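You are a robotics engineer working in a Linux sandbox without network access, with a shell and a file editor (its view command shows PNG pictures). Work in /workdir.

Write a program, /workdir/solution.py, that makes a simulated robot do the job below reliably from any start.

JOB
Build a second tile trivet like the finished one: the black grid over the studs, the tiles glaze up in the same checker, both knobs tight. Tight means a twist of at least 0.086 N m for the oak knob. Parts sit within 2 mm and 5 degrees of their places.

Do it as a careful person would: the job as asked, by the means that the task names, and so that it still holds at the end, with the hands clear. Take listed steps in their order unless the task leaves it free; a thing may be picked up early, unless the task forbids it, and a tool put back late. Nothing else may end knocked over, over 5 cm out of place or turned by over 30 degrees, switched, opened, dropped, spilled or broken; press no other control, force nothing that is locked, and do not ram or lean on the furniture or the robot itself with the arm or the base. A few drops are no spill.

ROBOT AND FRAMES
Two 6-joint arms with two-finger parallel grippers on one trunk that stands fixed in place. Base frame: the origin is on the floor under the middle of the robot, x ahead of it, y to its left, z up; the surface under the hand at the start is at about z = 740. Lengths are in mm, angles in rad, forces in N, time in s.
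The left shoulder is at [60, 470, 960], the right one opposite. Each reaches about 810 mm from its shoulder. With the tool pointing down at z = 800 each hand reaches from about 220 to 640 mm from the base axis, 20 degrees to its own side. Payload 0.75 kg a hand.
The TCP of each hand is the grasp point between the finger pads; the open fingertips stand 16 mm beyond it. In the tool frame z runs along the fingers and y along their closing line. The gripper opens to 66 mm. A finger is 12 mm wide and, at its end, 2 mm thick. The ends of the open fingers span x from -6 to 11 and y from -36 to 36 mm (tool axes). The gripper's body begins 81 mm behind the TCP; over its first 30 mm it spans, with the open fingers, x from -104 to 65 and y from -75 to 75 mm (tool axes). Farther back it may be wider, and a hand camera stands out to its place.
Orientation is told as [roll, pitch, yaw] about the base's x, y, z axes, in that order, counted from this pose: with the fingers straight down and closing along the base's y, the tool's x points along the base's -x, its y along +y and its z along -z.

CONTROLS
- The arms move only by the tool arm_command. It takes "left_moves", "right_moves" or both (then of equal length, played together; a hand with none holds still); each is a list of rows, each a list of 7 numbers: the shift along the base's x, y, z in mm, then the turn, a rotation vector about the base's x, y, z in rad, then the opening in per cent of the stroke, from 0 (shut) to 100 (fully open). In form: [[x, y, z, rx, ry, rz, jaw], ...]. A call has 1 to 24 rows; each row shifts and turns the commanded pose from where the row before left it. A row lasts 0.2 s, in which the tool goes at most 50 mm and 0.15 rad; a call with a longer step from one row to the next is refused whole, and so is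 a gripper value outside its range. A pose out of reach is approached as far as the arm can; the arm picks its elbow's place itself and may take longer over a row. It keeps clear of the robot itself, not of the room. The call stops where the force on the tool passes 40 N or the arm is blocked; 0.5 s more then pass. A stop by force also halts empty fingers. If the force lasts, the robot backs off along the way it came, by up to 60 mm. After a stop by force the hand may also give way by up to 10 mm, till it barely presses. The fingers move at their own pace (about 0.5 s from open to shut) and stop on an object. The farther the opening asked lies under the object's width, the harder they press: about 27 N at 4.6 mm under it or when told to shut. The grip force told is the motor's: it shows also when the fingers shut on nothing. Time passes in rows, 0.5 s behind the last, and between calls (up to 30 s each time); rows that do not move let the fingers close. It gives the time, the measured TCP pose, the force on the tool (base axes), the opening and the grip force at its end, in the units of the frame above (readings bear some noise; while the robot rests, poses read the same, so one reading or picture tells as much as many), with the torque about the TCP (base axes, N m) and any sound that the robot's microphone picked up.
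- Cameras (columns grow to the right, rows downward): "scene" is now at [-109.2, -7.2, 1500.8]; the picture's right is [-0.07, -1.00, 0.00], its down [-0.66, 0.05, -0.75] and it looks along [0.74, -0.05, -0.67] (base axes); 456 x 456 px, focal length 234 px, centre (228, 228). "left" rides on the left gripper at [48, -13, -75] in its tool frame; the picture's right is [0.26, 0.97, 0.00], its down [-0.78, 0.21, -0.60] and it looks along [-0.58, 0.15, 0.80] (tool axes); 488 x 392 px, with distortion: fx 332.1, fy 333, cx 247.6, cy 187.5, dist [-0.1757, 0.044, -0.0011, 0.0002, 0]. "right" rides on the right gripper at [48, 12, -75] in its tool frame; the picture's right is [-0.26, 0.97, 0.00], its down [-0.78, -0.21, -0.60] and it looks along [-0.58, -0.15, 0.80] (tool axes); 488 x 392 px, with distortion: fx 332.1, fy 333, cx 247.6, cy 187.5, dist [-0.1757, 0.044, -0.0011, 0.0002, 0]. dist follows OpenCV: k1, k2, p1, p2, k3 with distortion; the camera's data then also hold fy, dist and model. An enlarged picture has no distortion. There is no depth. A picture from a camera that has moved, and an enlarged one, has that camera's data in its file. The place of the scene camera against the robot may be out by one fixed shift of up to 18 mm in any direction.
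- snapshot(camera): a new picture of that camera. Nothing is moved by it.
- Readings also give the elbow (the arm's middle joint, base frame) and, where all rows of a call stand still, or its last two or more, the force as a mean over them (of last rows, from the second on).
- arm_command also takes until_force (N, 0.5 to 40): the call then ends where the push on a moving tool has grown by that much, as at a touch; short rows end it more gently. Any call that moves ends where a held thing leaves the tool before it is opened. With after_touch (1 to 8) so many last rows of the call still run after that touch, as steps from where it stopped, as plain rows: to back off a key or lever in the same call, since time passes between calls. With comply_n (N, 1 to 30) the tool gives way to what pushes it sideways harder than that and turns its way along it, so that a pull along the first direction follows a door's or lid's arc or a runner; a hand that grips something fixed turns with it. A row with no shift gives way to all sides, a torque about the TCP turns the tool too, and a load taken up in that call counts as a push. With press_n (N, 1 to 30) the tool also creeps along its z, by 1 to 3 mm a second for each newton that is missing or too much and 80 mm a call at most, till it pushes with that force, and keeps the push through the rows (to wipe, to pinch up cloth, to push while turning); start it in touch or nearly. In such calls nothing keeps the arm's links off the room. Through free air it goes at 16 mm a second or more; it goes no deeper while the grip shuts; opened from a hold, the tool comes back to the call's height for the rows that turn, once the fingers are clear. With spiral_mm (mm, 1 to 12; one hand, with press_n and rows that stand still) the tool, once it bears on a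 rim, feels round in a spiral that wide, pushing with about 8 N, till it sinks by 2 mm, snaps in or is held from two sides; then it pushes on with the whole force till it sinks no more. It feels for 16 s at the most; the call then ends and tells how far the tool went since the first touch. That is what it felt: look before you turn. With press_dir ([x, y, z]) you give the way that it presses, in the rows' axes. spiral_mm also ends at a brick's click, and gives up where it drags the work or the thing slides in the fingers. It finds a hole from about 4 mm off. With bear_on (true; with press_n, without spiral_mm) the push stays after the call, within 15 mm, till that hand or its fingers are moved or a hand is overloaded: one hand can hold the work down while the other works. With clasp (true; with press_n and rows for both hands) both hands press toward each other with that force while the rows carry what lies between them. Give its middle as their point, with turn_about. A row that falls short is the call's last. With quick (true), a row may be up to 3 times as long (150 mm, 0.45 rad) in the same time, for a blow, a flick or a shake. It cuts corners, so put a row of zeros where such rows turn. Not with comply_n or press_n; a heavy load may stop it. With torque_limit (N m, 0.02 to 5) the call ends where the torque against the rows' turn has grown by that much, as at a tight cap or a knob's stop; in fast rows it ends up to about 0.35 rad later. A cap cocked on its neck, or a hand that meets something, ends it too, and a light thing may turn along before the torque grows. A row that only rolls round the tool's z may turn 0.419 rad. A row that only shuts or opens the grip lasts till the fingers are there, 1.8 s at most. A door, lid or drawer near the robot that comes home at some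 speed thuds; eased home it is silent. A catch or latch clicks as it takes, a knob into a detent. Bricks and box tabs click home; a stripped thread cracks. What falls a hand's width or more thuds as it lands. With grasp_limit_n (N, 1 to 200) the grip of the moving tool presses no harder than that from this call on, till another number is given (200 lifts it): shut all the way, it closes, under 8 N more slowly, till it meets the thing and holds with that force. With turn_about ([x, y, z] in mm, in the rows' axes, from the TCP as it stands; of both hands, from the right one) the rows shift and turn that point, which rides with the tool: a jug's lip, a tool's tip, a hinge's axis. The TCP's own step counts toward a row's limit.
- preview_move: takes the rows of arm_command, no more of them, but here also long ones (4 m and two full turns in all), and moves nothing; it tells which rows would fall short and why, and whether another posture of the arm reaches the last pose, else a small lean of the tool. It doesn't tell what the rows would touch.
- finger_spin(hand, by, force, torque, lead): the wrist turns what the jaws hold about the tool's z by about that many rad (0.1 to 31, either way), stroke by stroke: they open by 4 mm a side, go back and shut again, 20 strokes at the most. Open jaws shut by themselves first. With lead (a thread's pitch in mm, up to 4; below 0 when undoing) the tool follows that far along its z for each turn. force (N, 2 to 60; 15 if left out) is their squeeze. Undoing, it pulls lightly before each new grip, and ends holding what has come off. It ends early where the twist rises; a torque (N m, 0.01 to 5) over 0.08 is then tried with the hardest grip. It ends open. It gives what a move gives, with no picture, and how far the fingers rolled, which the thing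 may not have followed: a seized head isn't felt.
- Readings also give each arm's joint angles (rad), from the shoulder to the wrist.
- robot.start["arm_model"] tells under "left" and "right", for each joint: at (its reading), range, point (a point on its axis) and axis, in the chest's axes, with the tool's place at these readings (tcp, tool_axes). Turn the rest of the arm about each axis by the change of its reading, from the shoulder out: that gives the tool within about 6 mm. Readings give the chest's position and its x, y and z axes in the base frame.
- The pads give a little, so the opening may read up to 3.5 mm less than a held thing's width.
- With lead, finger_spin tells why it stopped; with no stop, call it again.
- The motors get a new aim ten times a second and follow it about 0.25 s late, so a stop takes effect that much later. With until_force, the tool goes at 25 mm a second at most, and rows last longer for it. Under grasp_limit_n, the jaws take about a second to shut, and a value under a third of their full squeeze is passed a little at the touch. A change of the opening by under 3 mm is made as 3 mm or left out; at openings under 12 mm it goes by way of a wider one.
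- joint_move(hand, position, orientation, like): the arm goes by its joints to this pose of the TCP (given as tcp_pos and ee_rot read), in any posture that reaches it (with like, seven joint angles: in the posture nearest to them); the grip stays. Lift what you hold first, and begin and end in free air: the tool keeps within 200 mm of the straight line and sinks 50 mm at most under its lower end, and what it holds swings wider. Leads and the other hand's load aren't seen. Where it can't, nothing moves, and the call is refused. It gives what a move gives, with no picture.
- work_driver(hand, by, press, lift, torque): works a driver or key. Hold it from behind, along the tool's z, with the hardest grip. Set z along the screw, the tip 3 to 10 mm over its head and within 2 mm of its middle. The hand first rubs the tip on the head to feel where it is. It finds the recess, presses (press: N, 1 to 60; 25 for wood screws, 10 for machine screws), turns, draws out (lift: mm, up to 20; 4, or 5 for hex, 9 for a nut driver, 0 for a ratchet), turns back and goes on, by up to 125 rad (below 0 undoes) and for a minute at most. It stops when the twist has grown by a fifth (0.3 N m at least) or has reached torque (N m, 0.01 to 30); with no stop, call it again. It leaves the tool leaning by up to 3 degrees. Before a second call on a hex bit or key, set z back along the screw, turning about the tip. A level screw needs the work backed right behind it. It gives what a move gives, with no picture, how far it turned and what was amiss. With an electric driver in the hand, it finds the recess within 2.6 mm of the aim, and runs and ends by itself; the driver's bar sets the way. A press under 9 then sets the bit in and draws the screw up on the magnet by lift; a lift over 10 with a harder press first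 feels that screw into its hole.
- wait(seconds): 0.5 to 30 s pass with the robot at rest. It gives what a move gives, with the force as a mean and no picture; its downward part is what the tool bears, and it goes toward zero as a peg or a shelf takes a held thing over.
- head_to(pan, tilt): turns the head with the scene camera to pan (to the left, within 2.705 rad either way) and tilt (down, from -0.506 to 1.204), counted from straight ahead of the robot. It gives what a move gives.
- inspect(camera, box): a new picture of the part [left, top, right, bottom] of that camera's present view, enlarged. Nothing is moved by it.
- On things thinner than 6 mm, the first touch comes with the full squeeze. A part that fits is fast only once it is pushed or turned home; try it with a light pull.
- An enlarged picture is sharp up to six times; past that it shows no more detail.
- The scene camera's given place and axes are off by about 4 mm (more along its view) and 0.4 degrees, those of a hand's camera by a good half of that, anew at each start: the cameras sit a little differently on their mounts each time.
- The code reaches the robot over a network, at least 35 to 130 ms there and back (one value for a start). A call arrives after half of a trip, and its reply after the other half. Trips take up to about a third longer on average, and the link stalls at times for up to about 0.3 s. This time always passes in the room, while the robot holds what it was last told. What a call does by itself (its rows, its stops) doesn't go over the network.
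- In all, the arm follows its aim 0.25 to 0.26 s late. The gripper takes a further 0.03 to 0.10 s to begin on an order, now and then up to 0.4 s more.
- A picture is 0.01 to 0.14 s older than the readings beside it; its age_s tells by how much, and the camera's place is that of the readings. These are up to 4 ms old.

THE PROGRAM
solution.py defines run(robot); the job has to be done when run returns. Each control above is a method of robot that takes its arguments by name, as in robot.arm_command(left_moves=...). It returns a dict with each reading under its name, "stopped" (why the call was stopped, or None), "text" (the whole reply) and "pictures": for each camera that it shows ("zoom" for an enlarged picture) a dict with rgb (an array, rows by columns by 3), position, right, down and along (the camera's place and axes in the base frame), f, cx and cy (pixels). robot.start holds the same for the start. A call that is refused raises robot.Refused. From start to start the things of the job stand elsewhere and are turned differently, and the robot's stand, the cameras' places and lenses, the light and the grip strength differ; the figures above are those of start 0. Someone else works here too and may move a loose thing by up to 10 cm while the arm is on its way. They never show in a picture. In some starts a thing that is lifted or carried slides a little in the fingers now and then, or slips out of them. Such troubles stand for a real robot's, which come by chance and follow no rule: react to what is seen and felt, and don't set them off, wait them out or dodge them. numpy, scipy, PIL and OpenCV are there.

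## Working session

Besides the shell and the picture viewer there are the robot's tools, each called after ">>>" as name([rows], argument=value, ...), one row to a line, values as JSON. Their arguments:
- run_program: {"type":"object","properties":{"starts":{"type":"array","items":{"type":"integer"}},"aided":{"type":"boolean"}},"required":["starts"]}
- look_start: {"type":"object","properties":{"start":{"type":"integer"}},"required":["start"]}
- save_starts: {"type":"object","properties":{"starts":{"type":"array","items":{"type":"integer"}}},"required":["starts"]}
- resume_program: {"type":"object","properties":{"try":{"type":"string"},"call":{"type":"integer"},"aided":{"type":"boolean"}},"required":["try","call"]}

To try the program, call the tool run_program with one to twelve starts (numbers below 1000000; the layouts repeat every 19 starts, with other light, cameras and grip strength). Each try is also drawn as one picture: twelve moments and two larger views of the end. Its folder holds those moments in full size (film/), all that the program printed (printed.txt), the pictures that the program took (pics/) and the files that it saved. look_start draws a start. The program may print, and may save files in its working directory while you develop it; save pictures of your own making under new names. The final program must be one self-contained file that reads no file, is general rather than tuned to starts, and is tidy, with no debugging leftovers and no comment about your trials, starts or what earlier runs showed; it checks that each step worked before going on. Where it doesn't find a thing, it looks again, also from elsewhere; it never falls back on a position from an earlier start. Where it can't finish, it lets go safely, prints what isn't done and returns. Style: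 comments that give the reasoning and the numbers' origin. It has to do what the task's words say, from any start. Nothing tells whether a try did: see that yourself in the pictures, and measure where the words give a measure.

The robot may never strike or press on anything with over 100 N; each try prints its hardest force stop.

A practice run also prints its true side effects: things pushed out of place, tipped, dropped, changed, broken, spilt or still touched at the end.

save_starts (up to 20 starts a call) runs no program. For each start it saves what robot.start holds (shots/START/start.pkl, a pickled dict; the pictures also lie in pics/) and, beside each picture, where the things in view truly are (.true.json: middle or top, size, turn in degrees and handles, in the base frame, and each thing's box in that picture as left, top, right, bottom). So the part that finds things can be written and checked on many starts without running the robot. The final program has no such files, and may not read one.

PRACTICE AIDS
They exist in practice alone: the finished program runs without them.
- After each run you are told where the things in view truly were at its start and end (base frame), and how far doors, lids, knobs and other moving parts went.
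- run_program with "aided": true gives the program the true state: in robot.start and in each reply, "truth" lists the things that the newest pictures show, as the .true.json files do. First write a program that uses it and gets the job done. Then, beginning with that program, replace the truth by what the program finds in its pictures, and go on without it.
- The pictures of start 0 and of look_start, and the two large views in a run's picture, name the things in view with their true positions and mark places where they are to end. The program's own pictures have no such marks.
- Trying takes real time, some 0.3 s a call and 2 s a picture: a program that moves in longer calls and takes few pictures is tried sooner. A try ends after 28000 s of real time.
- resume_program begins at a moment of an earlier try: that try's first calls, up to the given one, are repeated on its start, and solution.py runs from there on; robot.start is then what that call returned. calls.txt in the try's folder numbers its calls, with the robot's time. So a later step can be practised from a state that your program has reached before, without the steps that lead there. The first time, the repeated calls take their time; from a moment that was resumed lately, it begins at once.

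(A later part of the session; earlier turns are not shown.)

View /workdir/v/a.png

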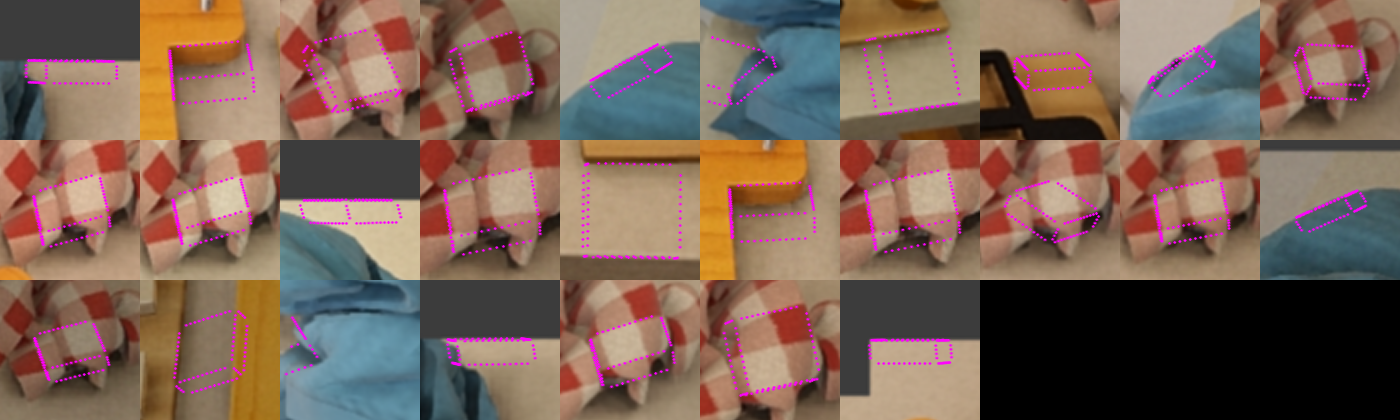

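```bash
cd /workdir && ls . dev && cat dev/a_geom.py dev/b_shapes.py
```

```text
.:
dev
dump.py
lib.py
m1.py
m10.py
m11.py
m2.py
m3.py
m4.py
m5.py
m6.py
m7.py
m8.py
m9.py
mont.py
mosaics.pkl
pics
reach.py
runs
shots
solution.py
start0
t1.py
t2.py
t3.py
t4.py
t5.py
t6.py
t7.py
t8.py
tools_list.py
v

dev:
a_geom.py
b_shapes.py
base.py
c_view.py
d_belief.py
e1.py
e2.py
e3.py
e4.py
e5.py
e_arm.py
f_survey.py
kin.py
vis0.py
from collections import namedtuple

import cv2
import numpy as np
from scipy.ndimage import maximum_filter
from scipy.spatial import ConvexHull
from scipy.spatial.transform import Rotation

# ---------------------------------------------------------------- geometry
# Poses are 4x4 matrices in mm; a twist is [shift, rotation vector].

AHEAD, LEFT, UP = np.eye(3)
QUARTER = np.pi / 2
FINGERS_DOWN = np.diag([-1.0, 1.0, -1.0])   # the tool's axes at roll = pitch = yaw = 0


def rot(vector):
    return Rotation.from_rotvec(vector).as_matrix()


def rotvec(matrix):
    return Rotation.from_matrix(matrix).as_rotvec()


def pose(position=(0, 0, 0), axes=None):
    T = np.eye(4)
    T[:3, 3] = position
    if axes is not None:
        T[:3, :3] = axes
    return T


def flat_pose(x, y, z, yaw):
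    return pose((x, y, z), rot(UP * yaw))


def inv(T):
    return pose(-T[:3, :3].T @ T[:3, 3], T[:3, :3].T)


def apply(T, points):
    return np.asarray(points, float) @ T[:3, :3].T + T[:3, 3]


def nudged(T, twist):
    """T shifted, and turned about its own origin, by a twist in the outer axes."""
    return pose(T[:3, 3] + twist[:3], rot(twist[3:]) @ T[:3, :3])


def raised(T, height):
    return pose(T[:3, 3] + UP * height, T[:3, :3])


def twist_between(A, B):
    """The twist that nudges A into B."""
    return np.r_[B[:3, 3] - A[:3, 3], rotvec(B[:3, :3] @ A[:3, :3].T)]


def yaw_of(T):
    return np.arctan2(T[1, 0], T[0, 0])


def tilt_of(T):
    return np.arccos(np.clip(T[2, 2], -1, 1))


def wrap(angle, period=2 * np.pi):
    return (angle + period / 2) % period - period / 2


def norm(v):
    return np.linalg.norm(v, axis=-1)


def unit(v):
    return v / np.maximum(norm(v), 1e-9)[..., None]


def dot(a, b):
    return (a * b).sum(-1)


def skew(v):
    return np.cross(np.eye(3), v)


def square_up(axes):
    """The rotation nearest to axes that were told with few decimals."""
    u, _, vt = np.linalg.svd(axes)
    return u @ vt


# ---------------------------------------------------------------- the parts
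# Sizes in mm, measured in enlarged pictures. A part's frame lies in the middle of its
# underside, with z up and x along its length.

TABLE = 740.0            # height of the table top; the filter bends the robot's errors round it
BOARD = 9.0              # thickness of the two boards on which the parts are laid out
RAILS = 21.0             # height over the table at which the grid lies on its board
BODY, LENGTH, TAB = 171.5, 251.0, 47.8     # plinth and grid: square body, length and width over the tabs
PLINTH_TOP = 20.0
STUD_X, STUD_TOP = 107.0, 37.0
GRID_TOP, PITCH, POCKET = 5.7, 56.1, 41.3
TILE, TILE_TOP = 39.5, 13.4
HEAD_RADIUS, STEM_RADIUS, STEM_TOP, KNOB_TOP = 14.8, 8.8, 16.2, 32.3
FINGERTIP = np.array([3.6, 0.0, 16.0])     # middle between the fingers' ends, in the tool's frame
POCKETS = [(i, j) for i in (-1, 0, 1) for j in (-1, 0, 1)]


class Shape:
    """A rigid shape: samples along its rounded edges, and convex solids that fill it.

    tint weighs the logarithms of red, green and blue so that the shape scores higher than
    what lies round it; None where no such weighing exists.
    """

    def __init__(self, tint, narrowest, creases=False):
        self.tint, self.narrowest, self.creases = tint, narrowest, creases
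        self.samples = np.zeros((0, 11))     # core point, both faces' normals, radius, solid
        self.solids, self.corners = [], []

    def add_solid(self, corners):
        self.corners.append(np.array(corners, float))
        self.solids.append(np.unique(ConvexHull(corners).equations.round(6), axis=0))

    def add_block(self, x0, x1, half_width, height):
        self.add_solid([(x, y, z) for x in (x0, x1) for y in (-half_width, half_width)
                        for z in (0, height)])

    def add_edge(self, start, end, face, other_face, radius, count):
        """An edge of the latest solid, told by where its two faces would meet unrounded."""
        share = (np.arange(count)[:, None] + 0.5) / count
        points = (1 - share) * start + share * end - radius * (np.asarray(face) + other_face)
        rest = np.r_[face, other_face, radius, len(self.solids) - 1]
        self.samples = np.vstack([self.samples, np.c_[points, np.tile(rest, (count, 1))]])

    def add_wall(self, middle, normal, width, height, radius, step):
        """The upper and lower edge of an upright wall."""
        along = np.cross(UP, normal) * width / 2
        for z, face in ((0, -UP), (height, UP)):
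            self.add_edge(middle - along + UP * z, middle + along + UP * z, face, normal, radius,
                          max(2, round(width / step)))

    def outline(self, eye):
        """Edge samples that face the eye: point, tangent, way out, whether it is a silhouette, solid."""
        core, face, other = np.split(self.samples[:, :9], 3, axis=1)
        ray, tangent = unit(eye - core), unit(np.cross(face, other))
        facing = np.c_[dot(face, ray), dot(other, ray)] > 0
        rim = facing[:, 0] != facing[:, 1]
        out = unit(np.cross(tangent, ray))
        out *= np.sign(dot(out, face + other))[:, None]
        points = core + self.samples[:, 9:10] * np.where(rim[:, None], out, unit(face + other))
        keep = rim | (facing.all(1) & self.creases)
        return points[keep], tangent[keep], out[keep], rim[keep], self.samples[keep, 10]

    def hides(self, points, eye, own=None):
        """Which points' rays to the eye pass through the shape (but for each point's own solid)."""
        hidden = np.zeros(len(points), bool)
        for index, planes in enumerate(self.solids):
            # The top is lowered a little, so that what rests on it stays in view.
            depth = points @ planes[:, :3].T + planes[:, 3] + 0.7 * planes[:, 2] - 0.2
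            slope = (eye - points) @ planes[:, :3].T + 1e-12
            enter = np.where(slope < 0, -depth / slope, 0).max(1)
            leave = np.where(slope > 0, -depth / slope, 1).min(1)
            hidden |= (np.maximum(enter, 0) < leave) & (own != index)
        return hidden


SIDES = [AHEAD, LEFT, -AHEAD, -LEFT]
ORANGE, BLACK, GREEN = (0.0, 1.0, -1.0), (-0.4, -0.2, 0.0), (-1.0, 1.0, 0.0)


def plate_shape(tint, height, radius, pockets):
    """The plinth or the grid. The walls are told without their rounded corners."""
    shape = Shape(tint, PITCH - POCKET if pockets else TAB)
    shape.add_block(-BODY / 2, BODY / 2, BODY / 2, height)
    for s in (-1, 1):
        shape.add_wall(s * LEFT * BODY / 2, s * LEFT, BODY - 16, height, radius, 6)
        for t in (-1, 1):
            shape.add_wall(np.array([s * BODY / 2, t * (BODY + TAB - 4) / 4, 0]), s * AHEAD,
                           (BODY - TAB) / 2 - 12, height, radius, 6)
    for i, j in pockets:
        for side in SIDES:
            shape.add_wall(np.array([i, j, 0]) * PITCH - side * POCKET / 2, side, POCKET - 6,
                           height, radius, 7)
    for s in (-1, 1):
        shape.add_block(s * BODY / 2, s * LENGTH / 2, TAB / 2, height)
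        shape.add_wall(s * AHEAD * LENGTH / 2, s * AHEAD, TAB - 24, height, radius, 4)
        for t in (-1, 1):
            shape.add_wall(np.array([s * (BODY + LENGTH - 16) / 4, t * TAB / 2, 0]), t * LEFT,
                           (LENGTH - BODY) / 2 - 16, height, radius, 5)
    return shape


def tile_shape(tint):
    shape = Shape(tint, TILE, creases=True)
    shape.add_block(-TILE / 2, TILE / 2, TILE / 2, TILE_TOP)
    for side, neighbour in zip(SIDES, SIDES[1:] + SIDES[:1]):
        shape.add_wall(side * TILE / 2, side, TILE - 6, TILE_TOP, 0.5, 3)
        corner = (side + neighbour) * TILE / 2
        shape.add_edge(corner + 2 * UP, corner + (TILE_TOP - 2) * UP, side, neighbour, 0.6, 4)
    return shape


def knob_shape():
    """Stem and head: two upright cylinders with rounded rims."""
    shape = Shape(ORANGE, 2 * STEM_RADIUS)
    round_about = [rot(UP * a) @ AHEAD for a in np.arange(32) * np.pi / 16]
    for radius, low, high, rims in ((STEM_RADIUS, 0, STEM_TOP, [(0, -UP, 0.5)]),
                                    (HEAD_RADIUS, STEM_TOP, KNOB_TOP,
                                     [(STEM_TOP, -UP, 1.5), (KNOB_TOP, UP, 5.5)])):
        shape.add_solid([way * radius + UP * z for way in round_about[::2] for z in (low, high)])
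        for z, face, rounding in rims:
            for way in round_about:
                shape.add_edge(way * radius + UP * z, way * radius + UP * z, face, way, rounding, 1)
        # A cylinder's flank is four edges, each rounded with the whole radius.
        for side, neighbour in zip(SIDES, SIDES[1:] + SIDES[:1]):
            corner = (side + neighbour) * radius
            shape.add_edge(corner + UP * (low + 2), corner + UP * (high - 3), side, neighbour, radius, 5)
    return shape


def finger_section(opening, side, back):
    """Corners of a finger's cross-section, so far back from its tip, in the tool's frame."""
    far, near = -1.35 - 0.353 * back, 8.5 + 0.202 * back
    inner, outer = opening / 2 + 0.095 * back, opening / 2 + 2.15 + 0.426 * back
    return np.array([(x, side * y, FINGERTIP[2] - back)
                     for x, y in ((far, inner), (near, inner), (near, outer), (far, outer))])


def fingers_shape(opening):
    """The last 24 mm of both fingers, where their edges are straight."""
    shape = Shape(BLACK, 10.0)
    for side in (-1, 1):
        tip, root = finger_section(opening, side, 0), finger_section(opening, side, 24)
        shape.add_solid(np.vstack([tip, root]))
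        faces = [-side * unit(np.cross(root[k] - tip[k], tip[k - 1] - tip[k])) for k in range(4)]
        for k in range(4):
            shape.add_edge(0.9 * tip[k] + 0.1 * root[k], root[k], faces[k], faces[k - 3], 0.0, 12)
        shape.add_edge(tip[0] + AHEAD, tip[1] - AHEAD, faces[1], UP, 0.0, 8)
    return shape


PLINTH_SHAPE = plate_shape(ORANGE, PLINTH_TOP, 1.5, [])
GRID_SHAPE = plate_shape(BLACK, GRID_TOP, 0.3, POCKETS)
TILE_SHAPES = {'green': tile_shape(GREEN), 'cream': tile_shape(None)}
KNOB_SHAPE = knob_shape()
```

```bash
cd /workdir && cat dev/c_view.py dev/d_belief.py
```

```text
# ---------------------------------------------------------------- pictures

class View:
    """One picture with its lens."""

    def __init__(self, picture):
        axes = np.array([picture['right'], picture['down'], picture['along']]).T
        self.told = pose(picture['position'], square_up(axes))
        self.focal = np.array([picture['f'], picture.get('fy', picture['f'])])
        self.centre = np.array([picture['cx'], picture['cy']]) - 0.5   # OpenCV counts from pixel middles
        self.lens = picture.get('dist')
        self.colour = cv2.GaussianBlur(picture['rgb'].astype(np.float32), (0, 0), 0.7)
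        self.log = np.log(self.colour + 10)     # the 10 keeps the grain of black things small
        self.free = np.zeros(self.colour.shape[:2], np.uint8)
        self.free[3:-3, 3:-3] = 1

    def pixels(self, points):
        depth = np.maximum(points[..., 2], 1.0)
        x, y = points[..., 0] / depth, points[..., 1] / depth
        if self.lens is not None:
            k1, k2, p1, p2, k3 = self.lens
            r = x * x + y * y
            gain = 1 + r * (k1 + r * (k2 + r * k3))
            x, y = (x * gain + 2 * p1 * x * y + p2 * (r + 2 * x * x),
                    y * gain + 2 * p2 * x * y + p1 * (r + 2 * y * y))
        return np.clip(np.stack([x, y], -1) * self.focal + self.centre, -9000, 9000)

    def cover(self, points, margin):
        """Leave out what a convex thing with these corners covers."""
        hull = cv2.convexHull(self.pixels(points).round().astype(np.int32))
        cv2.fillConvexPoly(self.free, hull, 0)
        cv2.polylines(self.free, [hull], True, 0, 2 * margin)


def sample(image, pixels, method=cv2.INTER_LINEAR):
    """The image at a table of pixels."""
    return cv2.remap(image, pixels.astype(np.float32), None, method, borderMode=cv2.BORDER_REPLICATE)


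def difference(step):
    """The size of a step in colour. Hue counts more than brightness, which shadows change too."""
    grey = step.mean(-1, keepdims=True)
    return norm(grey + 2.5 * (step - grey))


class Outline:
    """What a camera should see of a shape that stands at the pose T in the camera's frame."""

    def __init__(self, view, shape, T, others):
        eye = inv(T)[:3, 3]
        points, tangent, out, rim, own = shape.outline(eye)
        shown = ~shape.hides(points, eye, own)
        for other, place in others:
            into = inv(place) @ T
            shown &= ~other.hides(apply(into, points), apply(into, eye))
        self.lever, tangent, out = (v[shown] @ T[:3, :3].T for v in (points, tangent, out))
        self.rim = rim[shown]
        points = self.lever + T[:3, 3]
        self.pixels = view.pixels(points)
        lens = np.stack([view.pixels(points + 0.01 * way) - self.pixels for way in np.eye(3)], -1) / 0.01
        self.tangent = unit(np.einsum('nij,nj->ni', lens, tangent))
        self.normal = self.tangent @ [[0, 1], [-1, 0]]
        self.normal *= np.sign(np.einsum('ni,nij,nj->n', self.normal, lens, out))[:, None]
        pull = np.einsum('ni,nij->nj', self.normal, lens)
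        self.slope = np.c_[pull, np.cross(self.lever, pull)]   # pixels outward per unit of twist


def contrast(view, shape, pixels, normal, rim, reach):
    """For each trial (a row of pixels), how well its edges part the shape from its surroundings."""
    image = view.log if shape.tint is None else view.log @ np.float32(shape.tint)
    image = cv2.GaussianBlur(image, (0, 0), reach / 3)
    step = sample(image, pixels - reach * normal) - sample(image, pixels + reach * normal)
    score = np.tanh(difference(step) / 0.2) if shape.tint is None else np.tanh(step / 0.4) * rim
    return (score * sample(view.free, pixels, cv2.INTER_NEAREST)).mean(1)


def search(view, shape, T, spread, others):
    """A rough pose: try many poses within the spread, keep the best, narrow down, and repeat."""
    random = np.random.default_rng(0)
    root = np.linalg.cholesky(spread)
    mean, width = np.zeros(6), 1.3 * np.eye(6)
    for _ in range(12):
        centre = nudged(T, root @ mean)
        seen = Outline(view, shape, centre, others)
        if len(seen.pixels) < 8:
            break
        doubt = np.median(norm(seen.slope @ root @ width))
        if doubt < 1.0:
            break
        trials = mean + random.standard_normal((500, 6)) @ width.T
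        twists = (trials - mean) @ root.T
        few = slice(None, None, 1 + len(seen.pixels) // 160)
        points = (np.einsum('hij,nj->hni', rot(twists[:, 3:]), seen.lever[few])
                  + (centre[:3, 3] + twists[:, :3])[:, None])
        reach = np.clip(0.7 * doubt, 2.0, max(2.0, 0.3 * shape.narrowest * view.focal[0] / T[2, 3]))
        score = contrast(view, shape, view.pixels(points), seen.normal[few], seen.rim[few], reach)
        best = trials[np.argsort(0.004 * dot(trials, trials) - score)[:30]]
        mean, width = best.mean(0), np.linalg.cholesky(np.cov(best.T) + 0.05 * width @ width.T)
    return nudged(T, root @ mean)


def find_edges(view, shape, seen, reach):
    """Along each sample's normal: how far off the likeliest edge lies, and how much it counts."""
    steps = np.arange(-2 * reach - 1, 2 * reach + 1.1, 0.5)
    line = seen.pixels[:, None] + steps[:, None] * seen.normal[:, None]
    profile = sum(sample(view.colour, line + k * seen.tangent[:, None], cv2.INTER_CUBIC)
                  for k in (-3, -1.5, 0, 1.5, 3)) / 5
    strength = difference(profile[:, 2:] - profile[:, :-2])
    before, here, after = strength[:, :-2], strength[:, 1:-1], strength[:, 2:]
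    # Grain makes steps of about 2 levels a pixel; from 10 on an edge is a plain one.
    worth = (here >= before) * (here > after) * here ** 2 / (here ** 2 + 6.0 ** 2)
    if shape.tint is not None:
        tinted = np.log(np.maximum(profile, 0) + 10) @ shape.tint
        worth *= np.where((tinted[:, 4:] > tinted[:, :-4]) & seen.rim[:, None], 0.2, 1.0)
    rows = np.arange(len(worth))
    k = (worth * np.exp(-0.5 * (steps[2:-2] / reach) ** 2)).argmax(1)
    a, b, c = before[rows, k], here[rows, k], after[rows, k]
    offset = steps[k + 2] + np.clip(0.25 * (a - c) / np.minimum(a - 2 * b + c, -1e-6), -0.25, 0.25)
    free = sample(view.free, seen.pixels[:, None], cv2.INTER_NEAREST)[:, 0] > 0
    return offset, worth[rows, k] * free, free


def match(view, shape, T, spread, others):
    """Fit a shape's edges to a picture, starting from the pose T with the covariance spread.

    Gives the pose, its covariance and the share of the outline in view that lies on edges.
    """
    fitted, prior = search(view, shape, T, spread, others), np.linalg.inv(spread)
    for reach in (3.0, 3.0, 2.0, 1.5, 1.5):
        seen = Outline(view, shape, fitted, others)
        if len(seen.pixels) < 12:
            return T, spread, 0.0
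        offset, worth, free = find_edges(view, shape, seen, reach)
        if free.sum() < 12:
            return T, spread, 0.0
        # A crease is a soft change of shade, less sure than a silhouette. Samples on one edge share
        # their errors, so that many of them count as about 30 with half a pixel of noise each.
        trust = worth * np.where(seen.rim, 1.0, 0.3) * min(1.0, 30 / free.sum()) / 0.5 ** 2
        twist, back = np.zeros(6), twist_between(fitted, T)
        for _ in range(4):
            miss = offset - seen.slope @ twist
            weighted = seen.slope.T * (trust / (1 + (miss / (0.4 * reach)) ** 2))
            information = weighted @ seen.slope + prior
            twist = np.linalg.solve(information, weighted @ offset + prior @ back)
        fitted = nudged(fitted, twist)
    support = np.mean((np.minimum(2 * worth, 1) * (abs(miss) < 1.0))[free])
    return fitted, np.linalg.inv(information), support


Sighting = namedtuple('Sighting', 'shape pose support')


def try_pose(view, eye, shape, T, sigmas, others=()):
    """Match a shape near the pose T in the picture of a camera at eye; all in the base frame."""
    into = inv(eye)
    turn = np.kron(np.eye(2), into[:3, :3])
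    fitted, _, support = match(view, shape, into @ T, turn @ np.diag(np.square(sigmas)) @ turn.T,
                               [(other.shape, into @ other.pose) for other in others])
    return Sighting(shape, eye @ fitted, support)


def best_stance(view, eye, shape, middle, others=()):
    """Find how a tile or knob stands whose middle is known to about 5 mm."""
    if shape is KNOB_SHAPE:
        # Upright is by far the likeliest; upside down it rocks on its dome; else it lies on its side.
        height = KNOB_TOP
        groups = [([np.eye(3)], 0.005, 0.01, 0.18), ([rot(AHEAD * np.pi)], 0.1, 0.01, 0.03),
                  ([rot(UP * k * QUARTER / 2) @ rot(AHEAD * QUARTER) for k in range(8)], 0.15, 0.25, 0.0)]
    else:
        # A tile lies flat, or leans from a board down to the table by about 0.3 rad.
        height, yaws = TILE_TOP, [rot(UP * k * QUARTER / 3) for k in range(3)]
        groups = [(yaws, 0.005, 0.2, 0.04), ([yaw @ rot(0.3 * side) for yaw in yaws for side in SIDES], 0.1, 0.2, 0.0)]
    tries = []
    for stances, tilt, yaw, favour in groups:
        for axes in stances:
            seen = try_pose(view, eye, shape, pose(middle, axes) @ pose(-UP * height / 2), lying(4, yaw, 4, tilt), others)
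            if tilt_of(seen.pose) >= 0.6 * tilt_of(pose(axes=axes)):      # else it is an earlier stance again
                tries.append((seen.support + favour, seen))
        score, best = max(tries, key=lambda entry: entry[0])
        if score > 0.93:
            break
    return best


def middle_of(part):
    return apply(part.pose, UP * (KNOB_TOP if part.shape is KNOB_SHAPE else TILE_TOP) / 2)


# ---------------------------------------------------------------- what is known where

class Belief:
    """A Kalman filter over the errors of all frames: the arms' joints, the cameras and the parts.

    Every picture of a part ties that part to a camera, so that the joints' offsets, which put a
    hand several degrees off its readings, come out along with the places of the parts.
    """

    def __init__(self):
        self.frames, self.cov = [], np.zeros((0, 0))

    def add(self, frame, sigmas):
        """Enter a frame; gives the place of its errors in the filter."""
        self.frames.append(frame)
        self.cov = np.pad(self.cov, (0, len(sigmas)))
        span = slice(len(self.cov) - len(sigmas), len(self.cov))
        self.blur(span, sigmas)
        return span

    def blur(self, span, sigmas, keep=1.0):
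        """Add doubt to some errors, after keeping only a share of what they were."""
        self.cov[span] *= keep
        self.cov[:, span] *= keep
        self.cov[span, span] += np.diag(np.square(sigmas))

    def relation(self, camera, part):
        """The part's pose in the camera's frame, and how the errors twist it."""
        C, T = camera.pose, part.pose
        shift, turn = np.split(part.motion() - camera.motion(), 2)
        back = C[:3, :3].T
        return inv(C) @ T, np.vstack([back @ (shift - skew(T[:3, 3]) @ turn), back @ turn])

    def measure(self, camera, part, fitted, fitted_cov):
        """Take over a fit that was made with this filter's own spread as its prior."""
        _, slope = self.relation(camera, part)
        spread = slope @ self.cov @ slope.T
        gain = self.cov @ slope.T @ np.linalg.inv(spread)
        for _ in range(3):      # a large correction is not quite linear
            errors = gain @ twist_between(inv(camera.pose) @ part.pose, fitted)
            for frame in self.frames:
                frame.correct(errors[frame.span])
        self.cov -= gain @ (spread - fitted_cov) @ gain.T
        self.cov = (self.cov + self.cov.T) / 2


class Body:
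    """A camera or a part: a frame that stands in the room or rides on another."""

    def __init__(self, belief, local, sigmas, parent=None, shape=None):
        self.belief, self.local, self.parent, self.shape = belief, local, parent, shape
        self.span = belief.add(self, sigmas)

    @property
    def pose(self):
        return self.local if self.parent is None else self.parent.pose @ self.local

    @property
    def position(self):
        return self.pose[:3, 3]

    def correct(self, twist):
        self.local = nudged(self.local, twist)

    def motion(self):
        """How each error in the filter shifts (at the base's origin) and turns this frame."""
        if self.parent is None:
            axes, motion = np.eye(3), np.zeros((6, len(self.belief.cov)))
        else:
            axes, motion = self.parent.pose[:3, :3], self.parent.motion()
        motion[:, self.span] = np.block([[axes, skew(self.position) @ axes], [0 * axes, axes]])
        return motion

    def put(self, T, sigmas, parent=None):
        """Start anew from the pose T, riding on parent; the sigmas count in the parent's axes."""
        self.parent, self.local = parent, T if parent is None else inv(parent.pose) @ T
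        self.belief.blur(self.span, sigmas, keep=0.0)

    def loosen(self, sigmas):
        self.belief.blur(self.span, sigmas)

    def fit(self, view, camera, others=()):
        """Match this part in a picture, where the others may hide it; nothing is taken over yet."""
        T, slope = self.belief.relation(camera, self)
        blockers = [(other.shape, inv(camera.pose) @ other.pose) for other in others if other is not self]
        return match(view, self.shape, T, slope @ self.belief.cov @ slope.T, blockers)

    def see(self, view, camera, others=(), needed=0.55):
        """Match this part in a picture and take the fit over, if enough of the outline lies on edges."""
        fitted, cov, self.support = self.fit(view, camera, others)
        if self.support >= needed:
            self.belief.measure(camera, self, fitted, cov)
        return self.support >= needed


def lying(shift, yaw, height=0.3, tilt=0.002):
    """The sigmas of something that lies on a level surface."""
    return [shift, shift, height, tilt, tilt, yaw]
```

```bash
cd /workdir && cat dev/e_arm.py dev/f_survey.py
```

```text
# ---------------------------------------------------------------- an arm

JOINTS = [0, 1, 3, 4, 5, 6]     # the readings list a seventh joint that never moves
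OPEN = 66.0
# Friction lets each motor's aim move by about so much (rad) to either side before its joint follows.
PLAY = np.array([2.5, 11.0, 7.0, 1.5, 1.5, 1.5]) / 1000
# The share of a joint's error (rad) that changes with the posture.
PASSING = np.array([1.5, 2.5, 2.5, 3.0, 3.0, 3.0]) / 1000


class Trouble(Exception):
    """A step did not work."""


class Arm:
    """One arm with its gripper and camera. Poses are true ones, as far as the filter knows them."""

    def __init__(self, robot, belief, side):
        self.robot, self.belief, self.side = robot, belief, side
        model, chest = robot.start['arm_model'][side], np.array(robot.start['chest position'])
        self.zero, self.limits = np.array(model['at'])[JOINTS], np.array(model['range'])[JOINTS]
        self.pivots, self.axes = np.array(model['point'])[JOINTS] + chest, unit(np.array(model['axis'])[JOINTS])
        self.home = pose(model['tcp'] + chest, square_up(np.array(model['tool_axes']).T))
        self.steady, self.passing = np.zeros(6), np.zeros(6)
        self.span = belief.add(self, np.r_[[0.03] * 6, PASSING])
        self.joints = self.zero
        self.read(robot.start)
        self.aim, self.heading = self.joints.copy(), np.zeros(6)
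        self.sag = np.array([0.0, -15.0, -6.0, 0.0, 0.0, 0.0]) / 1000     # aim less joint, mid-play
        self.jaw = OPEN
        self.mount = inv(self.reading) @ View(robot.start['pictures'][side]).told
        self.camera = Body(belief, self.mount, [2.0] * 3 + [0.003] * 3, self)

    # ---- kinematics

    def forward(self, joints):
        """The tool's pose, and its twist for a turn of each joint."""
        T, axes, pivots = np.eye(4), [], []
        for axis, pivot, turn in zip(self.axes, self.pivots, rot(self.axes * (joints - self.zero)[:, None])):
            axes.append(T[:3, :3] @ axis)
            pivots.append(apply(T, pivot))
            T = T @ pose(pivot - turn @ pivot, turn)
        T = T @ self.home
        return T, np.hstack([np.cross(axes, T[:3, 3] - pivots), axes]).T

    def inverse(self, T, near):
        """The joints next to near that bring the tool to T; None where there are none."""
        joints = np.array(near, float)
        for _ in range(40):
            at, slope = self.forward(joints)
            step = np.linalg.lstsq(slope, twist_between(at, T), rcond=1e-7)[0]
            joints += step * min(1.0, 0.4 / max(abs(step).max(), 1e-12))
            if abs(step).max() < 1e-5:
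                return joints if norm(twist_between(at, T)) < 0.1 else None
        return None

    # ---- as a frame in the filter

    @property
    def offsets(self):
        return self.steady + self.passing

    @property
    def pose(self):
        return self.forward(self.joints + self.offsets)[0]

    @property
    def position(self):
        return self.pose[:3, 3]

    def correct(self, errors):
        self.steady, self.passing = self.steady + errors[:6], self.passing + errors[6:]

    def motion(self):
        T, slope = self.forward(self.joints + self.offsets)
        slope[:3] += skew(T[:3, 3]) @ slope[3:]
        motion = np.zeros((6, len(self.belief.cov)))
        motion[:, self.span] = np.hstack([slope, slope])
        return motion

    # ---- readings and pictures

    def read(self, reply):
        side = self.side
        self.width, self.force = reply[side + '_width'], np.array(reply[side + '_ft_force'])
        axes = Rotation.from_euler('xyz', reply[side + '_ee_rot']).as_matrix() @ FINGERS_DOWN
        self.take_reading(pose(reply[side + '_tcp_pos'], axes), np.array(reply[side + '_joint angles'])[JOINTS])

    def take_reading(self, T, rough):
        # The pose is told more finely than the joints are.
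        joints = self.inverse(T, rough)
        joints = rough if joints is None else joints
        way = norm(joints - self.joints)
        keep = np.exp(-way / 0.8 - 0.04 * min(1.0, way / 0.003))
        self.passing *= keep
        self.belief.blur(slice(self.span.start + 6, self.span.stop), PASSING * np.sqrt(1 - keep ** 2), keep)
        self.reading, self.joints = T, joints

    def adopt(self, picture):
        view = View(picture)
        self.take_reading(view.told @ inv(self.mount), self.joints)
        return view

    def cover_fingers(self, view):
        into = inv(self.camera.local)
        for side in (-1, 1):
            finger = [finger_section(self.width, side, back) for back in (0, 15, 30, 45, 55, 62)]
            knuckle = [(x, side * (self.width / 2 + y), z) for x in (-25, 0, 27) for y in (4, 20, 45)
                       for z in (-30, -50)]
            for corners in (np.vstack(finger), knuckle):
                view.cover(apply(into, corners), round(view.focal[0] / 90))
        return view

    def fit_fingers(self, view):
        """Place the camera against the fingers; tells how well their edges matched."""
        T, slope = self.belief.relation(self.camera, self)
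        fitted, cov, support = match(view, fingers_shape(self.width), T, slope @ self.belief.cov @ slope.T, [])
        if support > 0.6:
            self.belief.measure(self.camera, self, fitted, cov)
        return support


# ---------------------------------------------------------------- the table, seen from the head

CELL = 2.0      # mm, of the plan views; they span all that the arms reach and the finished trivet
PLAN = np.stack(np.meshgrid(np.arange(170, 900, CELL), np.arange(-720, 660, CELL), indexing='ij'), -1)


def ramp(value, low, high):
    return np.clip((value - low) / (high - low), 0, 1).astype(np.float32)


def plate_gap(T, points):
    """How far points lie outside the outline of a plinth or grid at T, seen from above."""
    local = abs((points[..., :2] - T[:2, 3]) @ rot(UP * yaw_of(T))[:2, :2])
    return np.minimum((local - BODY / 2).max(-1), (local - (LENGTH / 2, TAB / 2)).max(-1))


def pocket_pose(T, pocket):
    return T @ pose((PITCH * pocket[0], PITCH * pocket[1], 0))


def peaks(score, least, apart):
    """The cells of the plan that beat all others within so many mm, the best first."""
    left, found = np.where(score > least, score, 0), []
    while left.max() > 0 and len(found) < 40:
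        found.append(np.unravel_index(left.argmax(), left.shape))
        left[norm(PLAN - PLAN[found[-1]]) < apart] = 0
    return found


def patch(radius):
    """The points of a square of cells round the origin."""
    steps = np.arange(-radius, radius + 1, CELL)
    return np.stack(np.meshgrid(steps, steps, indexing='ij'), -1)


def stands_out(image, inside, outside):
    kernel = inside / inside.sum() - outside / outside.sum()
    return cv2.filter2D(image, -1, kernel.astype(np.float32))


class Survey:
    """What one wide, sharp picture of the head camera shows.

    Colours count as logarithms against the table's grey. On that scale green less blue is 1.05 for
    the plinth, 0.85 for a knob and 0.35 for a board; green less red is 0.4 for a green tile; the
    grid's brightness is -1.8, and a cream tile differs from the table by 0.1 at the most.
    """

    def __init__(self, view, camera):
        self.view, self.camera = view, camera
        middle = self.plan(view.log, 0)[(abs(PLAN - (510, 0)) < (190, 500)).all(-1)]
        grey = np.median(middle[middle[:, 2] >= np.percentile(middle[:, 2], 55)], 0)
        self.log = view.log - grey
        self.orange, self.green = self.log @ np.float32(ORANGE), self.log @ np.float32(GREEN)
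        self.bright = self.log[..., 1].copy()
        orange, green, bright = (self.plan(cv2.GaussianBlur(image, (0, 0), 1.5), 0)
                                 for image in (self.orange, self.green, self.bright))
        self.bare = (abs(orange) < 0.18) & (abs(green) < 0.12) & (bright > -0.7)
        # The table begins where most of the strip ahead of the robot has its colour for 20 mm on end.
        share = (self.bare & (bright > -0.2))[:, abs(PLAN[0, :, 1]) < 300].mean(1)
        self.edge = PLAN[np.argmax(np.minimum.reduce([share[k:k - 10] for k in range(10)]) > 0.5), 0, 0]

    def pixels(self, points):
        return self.view.pixels(apply(inv(self.camera.pose), points))

    def plan(self, image, height):
        """The image as seen from above, true for what lies so high over the table."""
        return sample(image, self.pixels(np.dstack([PLAN, np.full(PLAN.shape[:2], TABLE + height)])))

    def colour_at(self, T, height):
        """Which glaze fills the middle of a tile's top, so high over the pose T; None for neither."""
        pixels = self.pixels(apply(T, np.dstack([patch(10), np.full((11, 11), height)])))
        orange, green, bright = (sample(image, pixels) for image in (self.orange, self.green, self.bright))
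        if np.mean((green > 0.15) & (bright > -1.3) & (orange > -0.15)) > 0.8:
            return 'green'
        return 'cream' if np.mean((abs(orange) < 0.22) & (abs(green) < 0.12) & (bright > -0.5)) > 0.85 else None

    def plates(self, likeness, height, pockets, least):
        """Rough poses at which the outline of a plinth or grid fits a colour, the best first."""
        image, points, yaws = self.plan(likeness, height), patch(150), np.radians(np.arange(0, 180, 4))
        scores = []
        for yaw in yaws:
            local = points @ rot(UP * yaw)[:2, :2]
            gap = plate_gap(np.eye(4), local)
            hole = pockets & (abs(wrap(local, PITCH)).max(-1) < POCKET / 2) & (abs(local).max(-1) < BODY / 2)
            scores.append(stands_out(image, (gap < 0) & ~hole, hole | (abs(gap - 12) < 8)))
        return [flat_pose(*PLAN[cell], TABLE, yaws[np.argmax([score[cell] for score in scores])])
                for cell in peaks(np.max(scores, 0), least, 150)]

    def plinths(self):
        return self.plates(ramp(self.orange, 0.5, 0.75), PLINTH_TOP / 2, False, 0.55)

    def grids(self):
        return self.plates(ramp(self.bright, -0.9, -1.4), RAILS + GRID_TOP / 2, True, 0.35)

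    def candidates(self, score, least, taken):
        """The peaks of a score that lie on the table and off the plates in taken (pose, margin)."""
        score[PLAN[..., 0] < self.edge] = 0
        for T, margin in taken:
            score[plate_gap(T, PLAN) < margin] = 0
        return [PLAN[cell] for cell in peaks(score, least, 28)]

    def tiles(self, taken):
        # Cream is a little brighter or a little yellower than the bare table round it.
        smooth = cv2.GaussianBlur(self.log, (0, 0), 1.5)
        warm, bare = self.plan(smooth @ np.float32([1.0, 0.0, -0.6]), 18), self.bare.astype(np.float32)
        table = self.plan(smooth @ np.float32([1.0, 0.0, -0.6]), 0)
        warm -= cv2.GaussianBlur(table * bare, (0, 0), 25) / (cv2.GaussianBlur(bare, (0, 0), 25) + 0.01)
        orange, green = (self.plan(smooth @ np.float32(tint), 18) for tint in (ORANGE, GREEN))
        likeness = {'green': ramp(green, 0.1, 0.25),
                    'cream': (0.5 + 0.5 * ramp(warm, 0.01, 0.04)) * ramp(orange, 0.25, 0.18) * ramp(abs(green), 0.15, 0.08)}
        distance, found = norm(patch(44)), []
        for colour, image in likeness.items():
            score = stands_out(image, distance < 17, abs(distance - 36) < 7)
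            for spot in self.candidates(score, 0.3, taken):
                if self.colour_at(flat_pose(*spot, TABLE, 0), 18) == colour:
                    seen = best_stance(self.view, self.camera.pose, TILE_SHAPES[colour], np.r_[spot, TABLE + 14])
                    if seen.support > 0.68 and all(norm(middle_of(seen) - middle_of(other)) > 25 for other in found):
                        found.append(seen)
        return sorted(found, key=lambda seen: -seen.support)

    def knobs(self, taken):
        distance = norm(patch(40))
        score = stands_out(self.plan(ramp(self.orange, 0.5, 0.75), 22), distance < 15, abs(distance - 33) < 6)
        found = [best_stance(self.view, self.camera.pose, KNOB_SHAPE, np.r_[spot, TABLE + 20])
                 for spot in self.candidates(score, 0.55, taken)]
        return sorted((seen for seen in found if seen.support > 0.6), key=lambda seen: -seen.support)

    def room(self, plinth, tiles):
        """For each cell, how far off the nearest thing but the plinth is (below 0 inside one)."""
        bare, eye = self.bare | (PLAN[..., 0] < self.edge + 6), self.camera.position
        for height in np.linspace(0, PLINTH_TOP + TILE_TOP, 5):      # the plinth hides some table behind it
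            bare |= plate_gap(plinth, PLAN + (eye[:2] - PLAN) * height / (eye[2] - TABLE)) < 5
        bare = cv2.morphologyEx(bare.astype(np.uint8), cv2.MORPH_CLOSE, np.ones((4, 4), np.uint8))
        for tile in tiles:
            bare[norm(PLAN - tile.pose[:2, 3]) < 0.65 * TILE] = 0
        gaps = [cv2.distanceTransform(side, cv2.DIST_L2, 5) * CELL for side in (bare, 1 - bare)]
        return gaps[0] - gaps[1]


def joined(pieces):
    """Pictures side by side, each brought to the exposure of the one before."""
    whole = pieces[0].astype(np.float32)
    for piece in pieces[1:]:
        gain = np.median((whole[:, -3:].mean(1) + 1) / (piece[:, :3].mean(1) + 1), 0)
        whole = np.hstack([whole, piece * gain.astype(np.float32)])
    return whole


class Head:
    """The scene camera. It is aimed once, so that its errors stay the same."""

    def __init__(self, robot, belief):
        self.robot = robot
        robot.head_to(pan=0.0, tilt=0.95)       # puts the near half of the table mid-picture
        self.wide = View(robot.snapshot(camera='scene')['pictures']['scene'])
        self.camera = Body(belief, self.wide.told, [10.0] * 3 + [0.007] * 3)

    def look(self, points, focal):
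        """A picture that holds these points, pieced together from enlarged ones of this focal length."""
        size = len(self.wide.colour)
        side = max(int(size * self.wide.focal[0] / focal), size // 6)
        pixels = np.clip(self.wide.pixels(apply(inv(self.camera.pose), points)), 0, size)
        counts = np.clip(np.ceil(np.ptp(pixels, axis=0) / side), 1, size // side).astype(int)
        left, top = np.clip((pixels.min(0) + pixels.max(0) - counts * side) / 2, 0, size - counts * side)
        pieces = [[self.robot.inspect(camera='scene', box=[u, v, u + side, v + side])['pictures']['zoom']
                   for u in range(int(left), int(left) + counts[0] * side, side)]
                  for v in range(int(top), int(top) + counts[1] * side, side)]
        rows = [joined([piece['rgb'] for piece in row]).swapaxes(0, 1) for row in pieces]
        return View(dict(pieces[0][0], rgb=joined(rows).swapaxes(0, 1)))

    def survey(self):
        corners = [(*PLAN[i, j], TABLE) for i in (0, -1) for j in (0, -1)]
        return Survey(self.look(corners, 900), self.camera)
```

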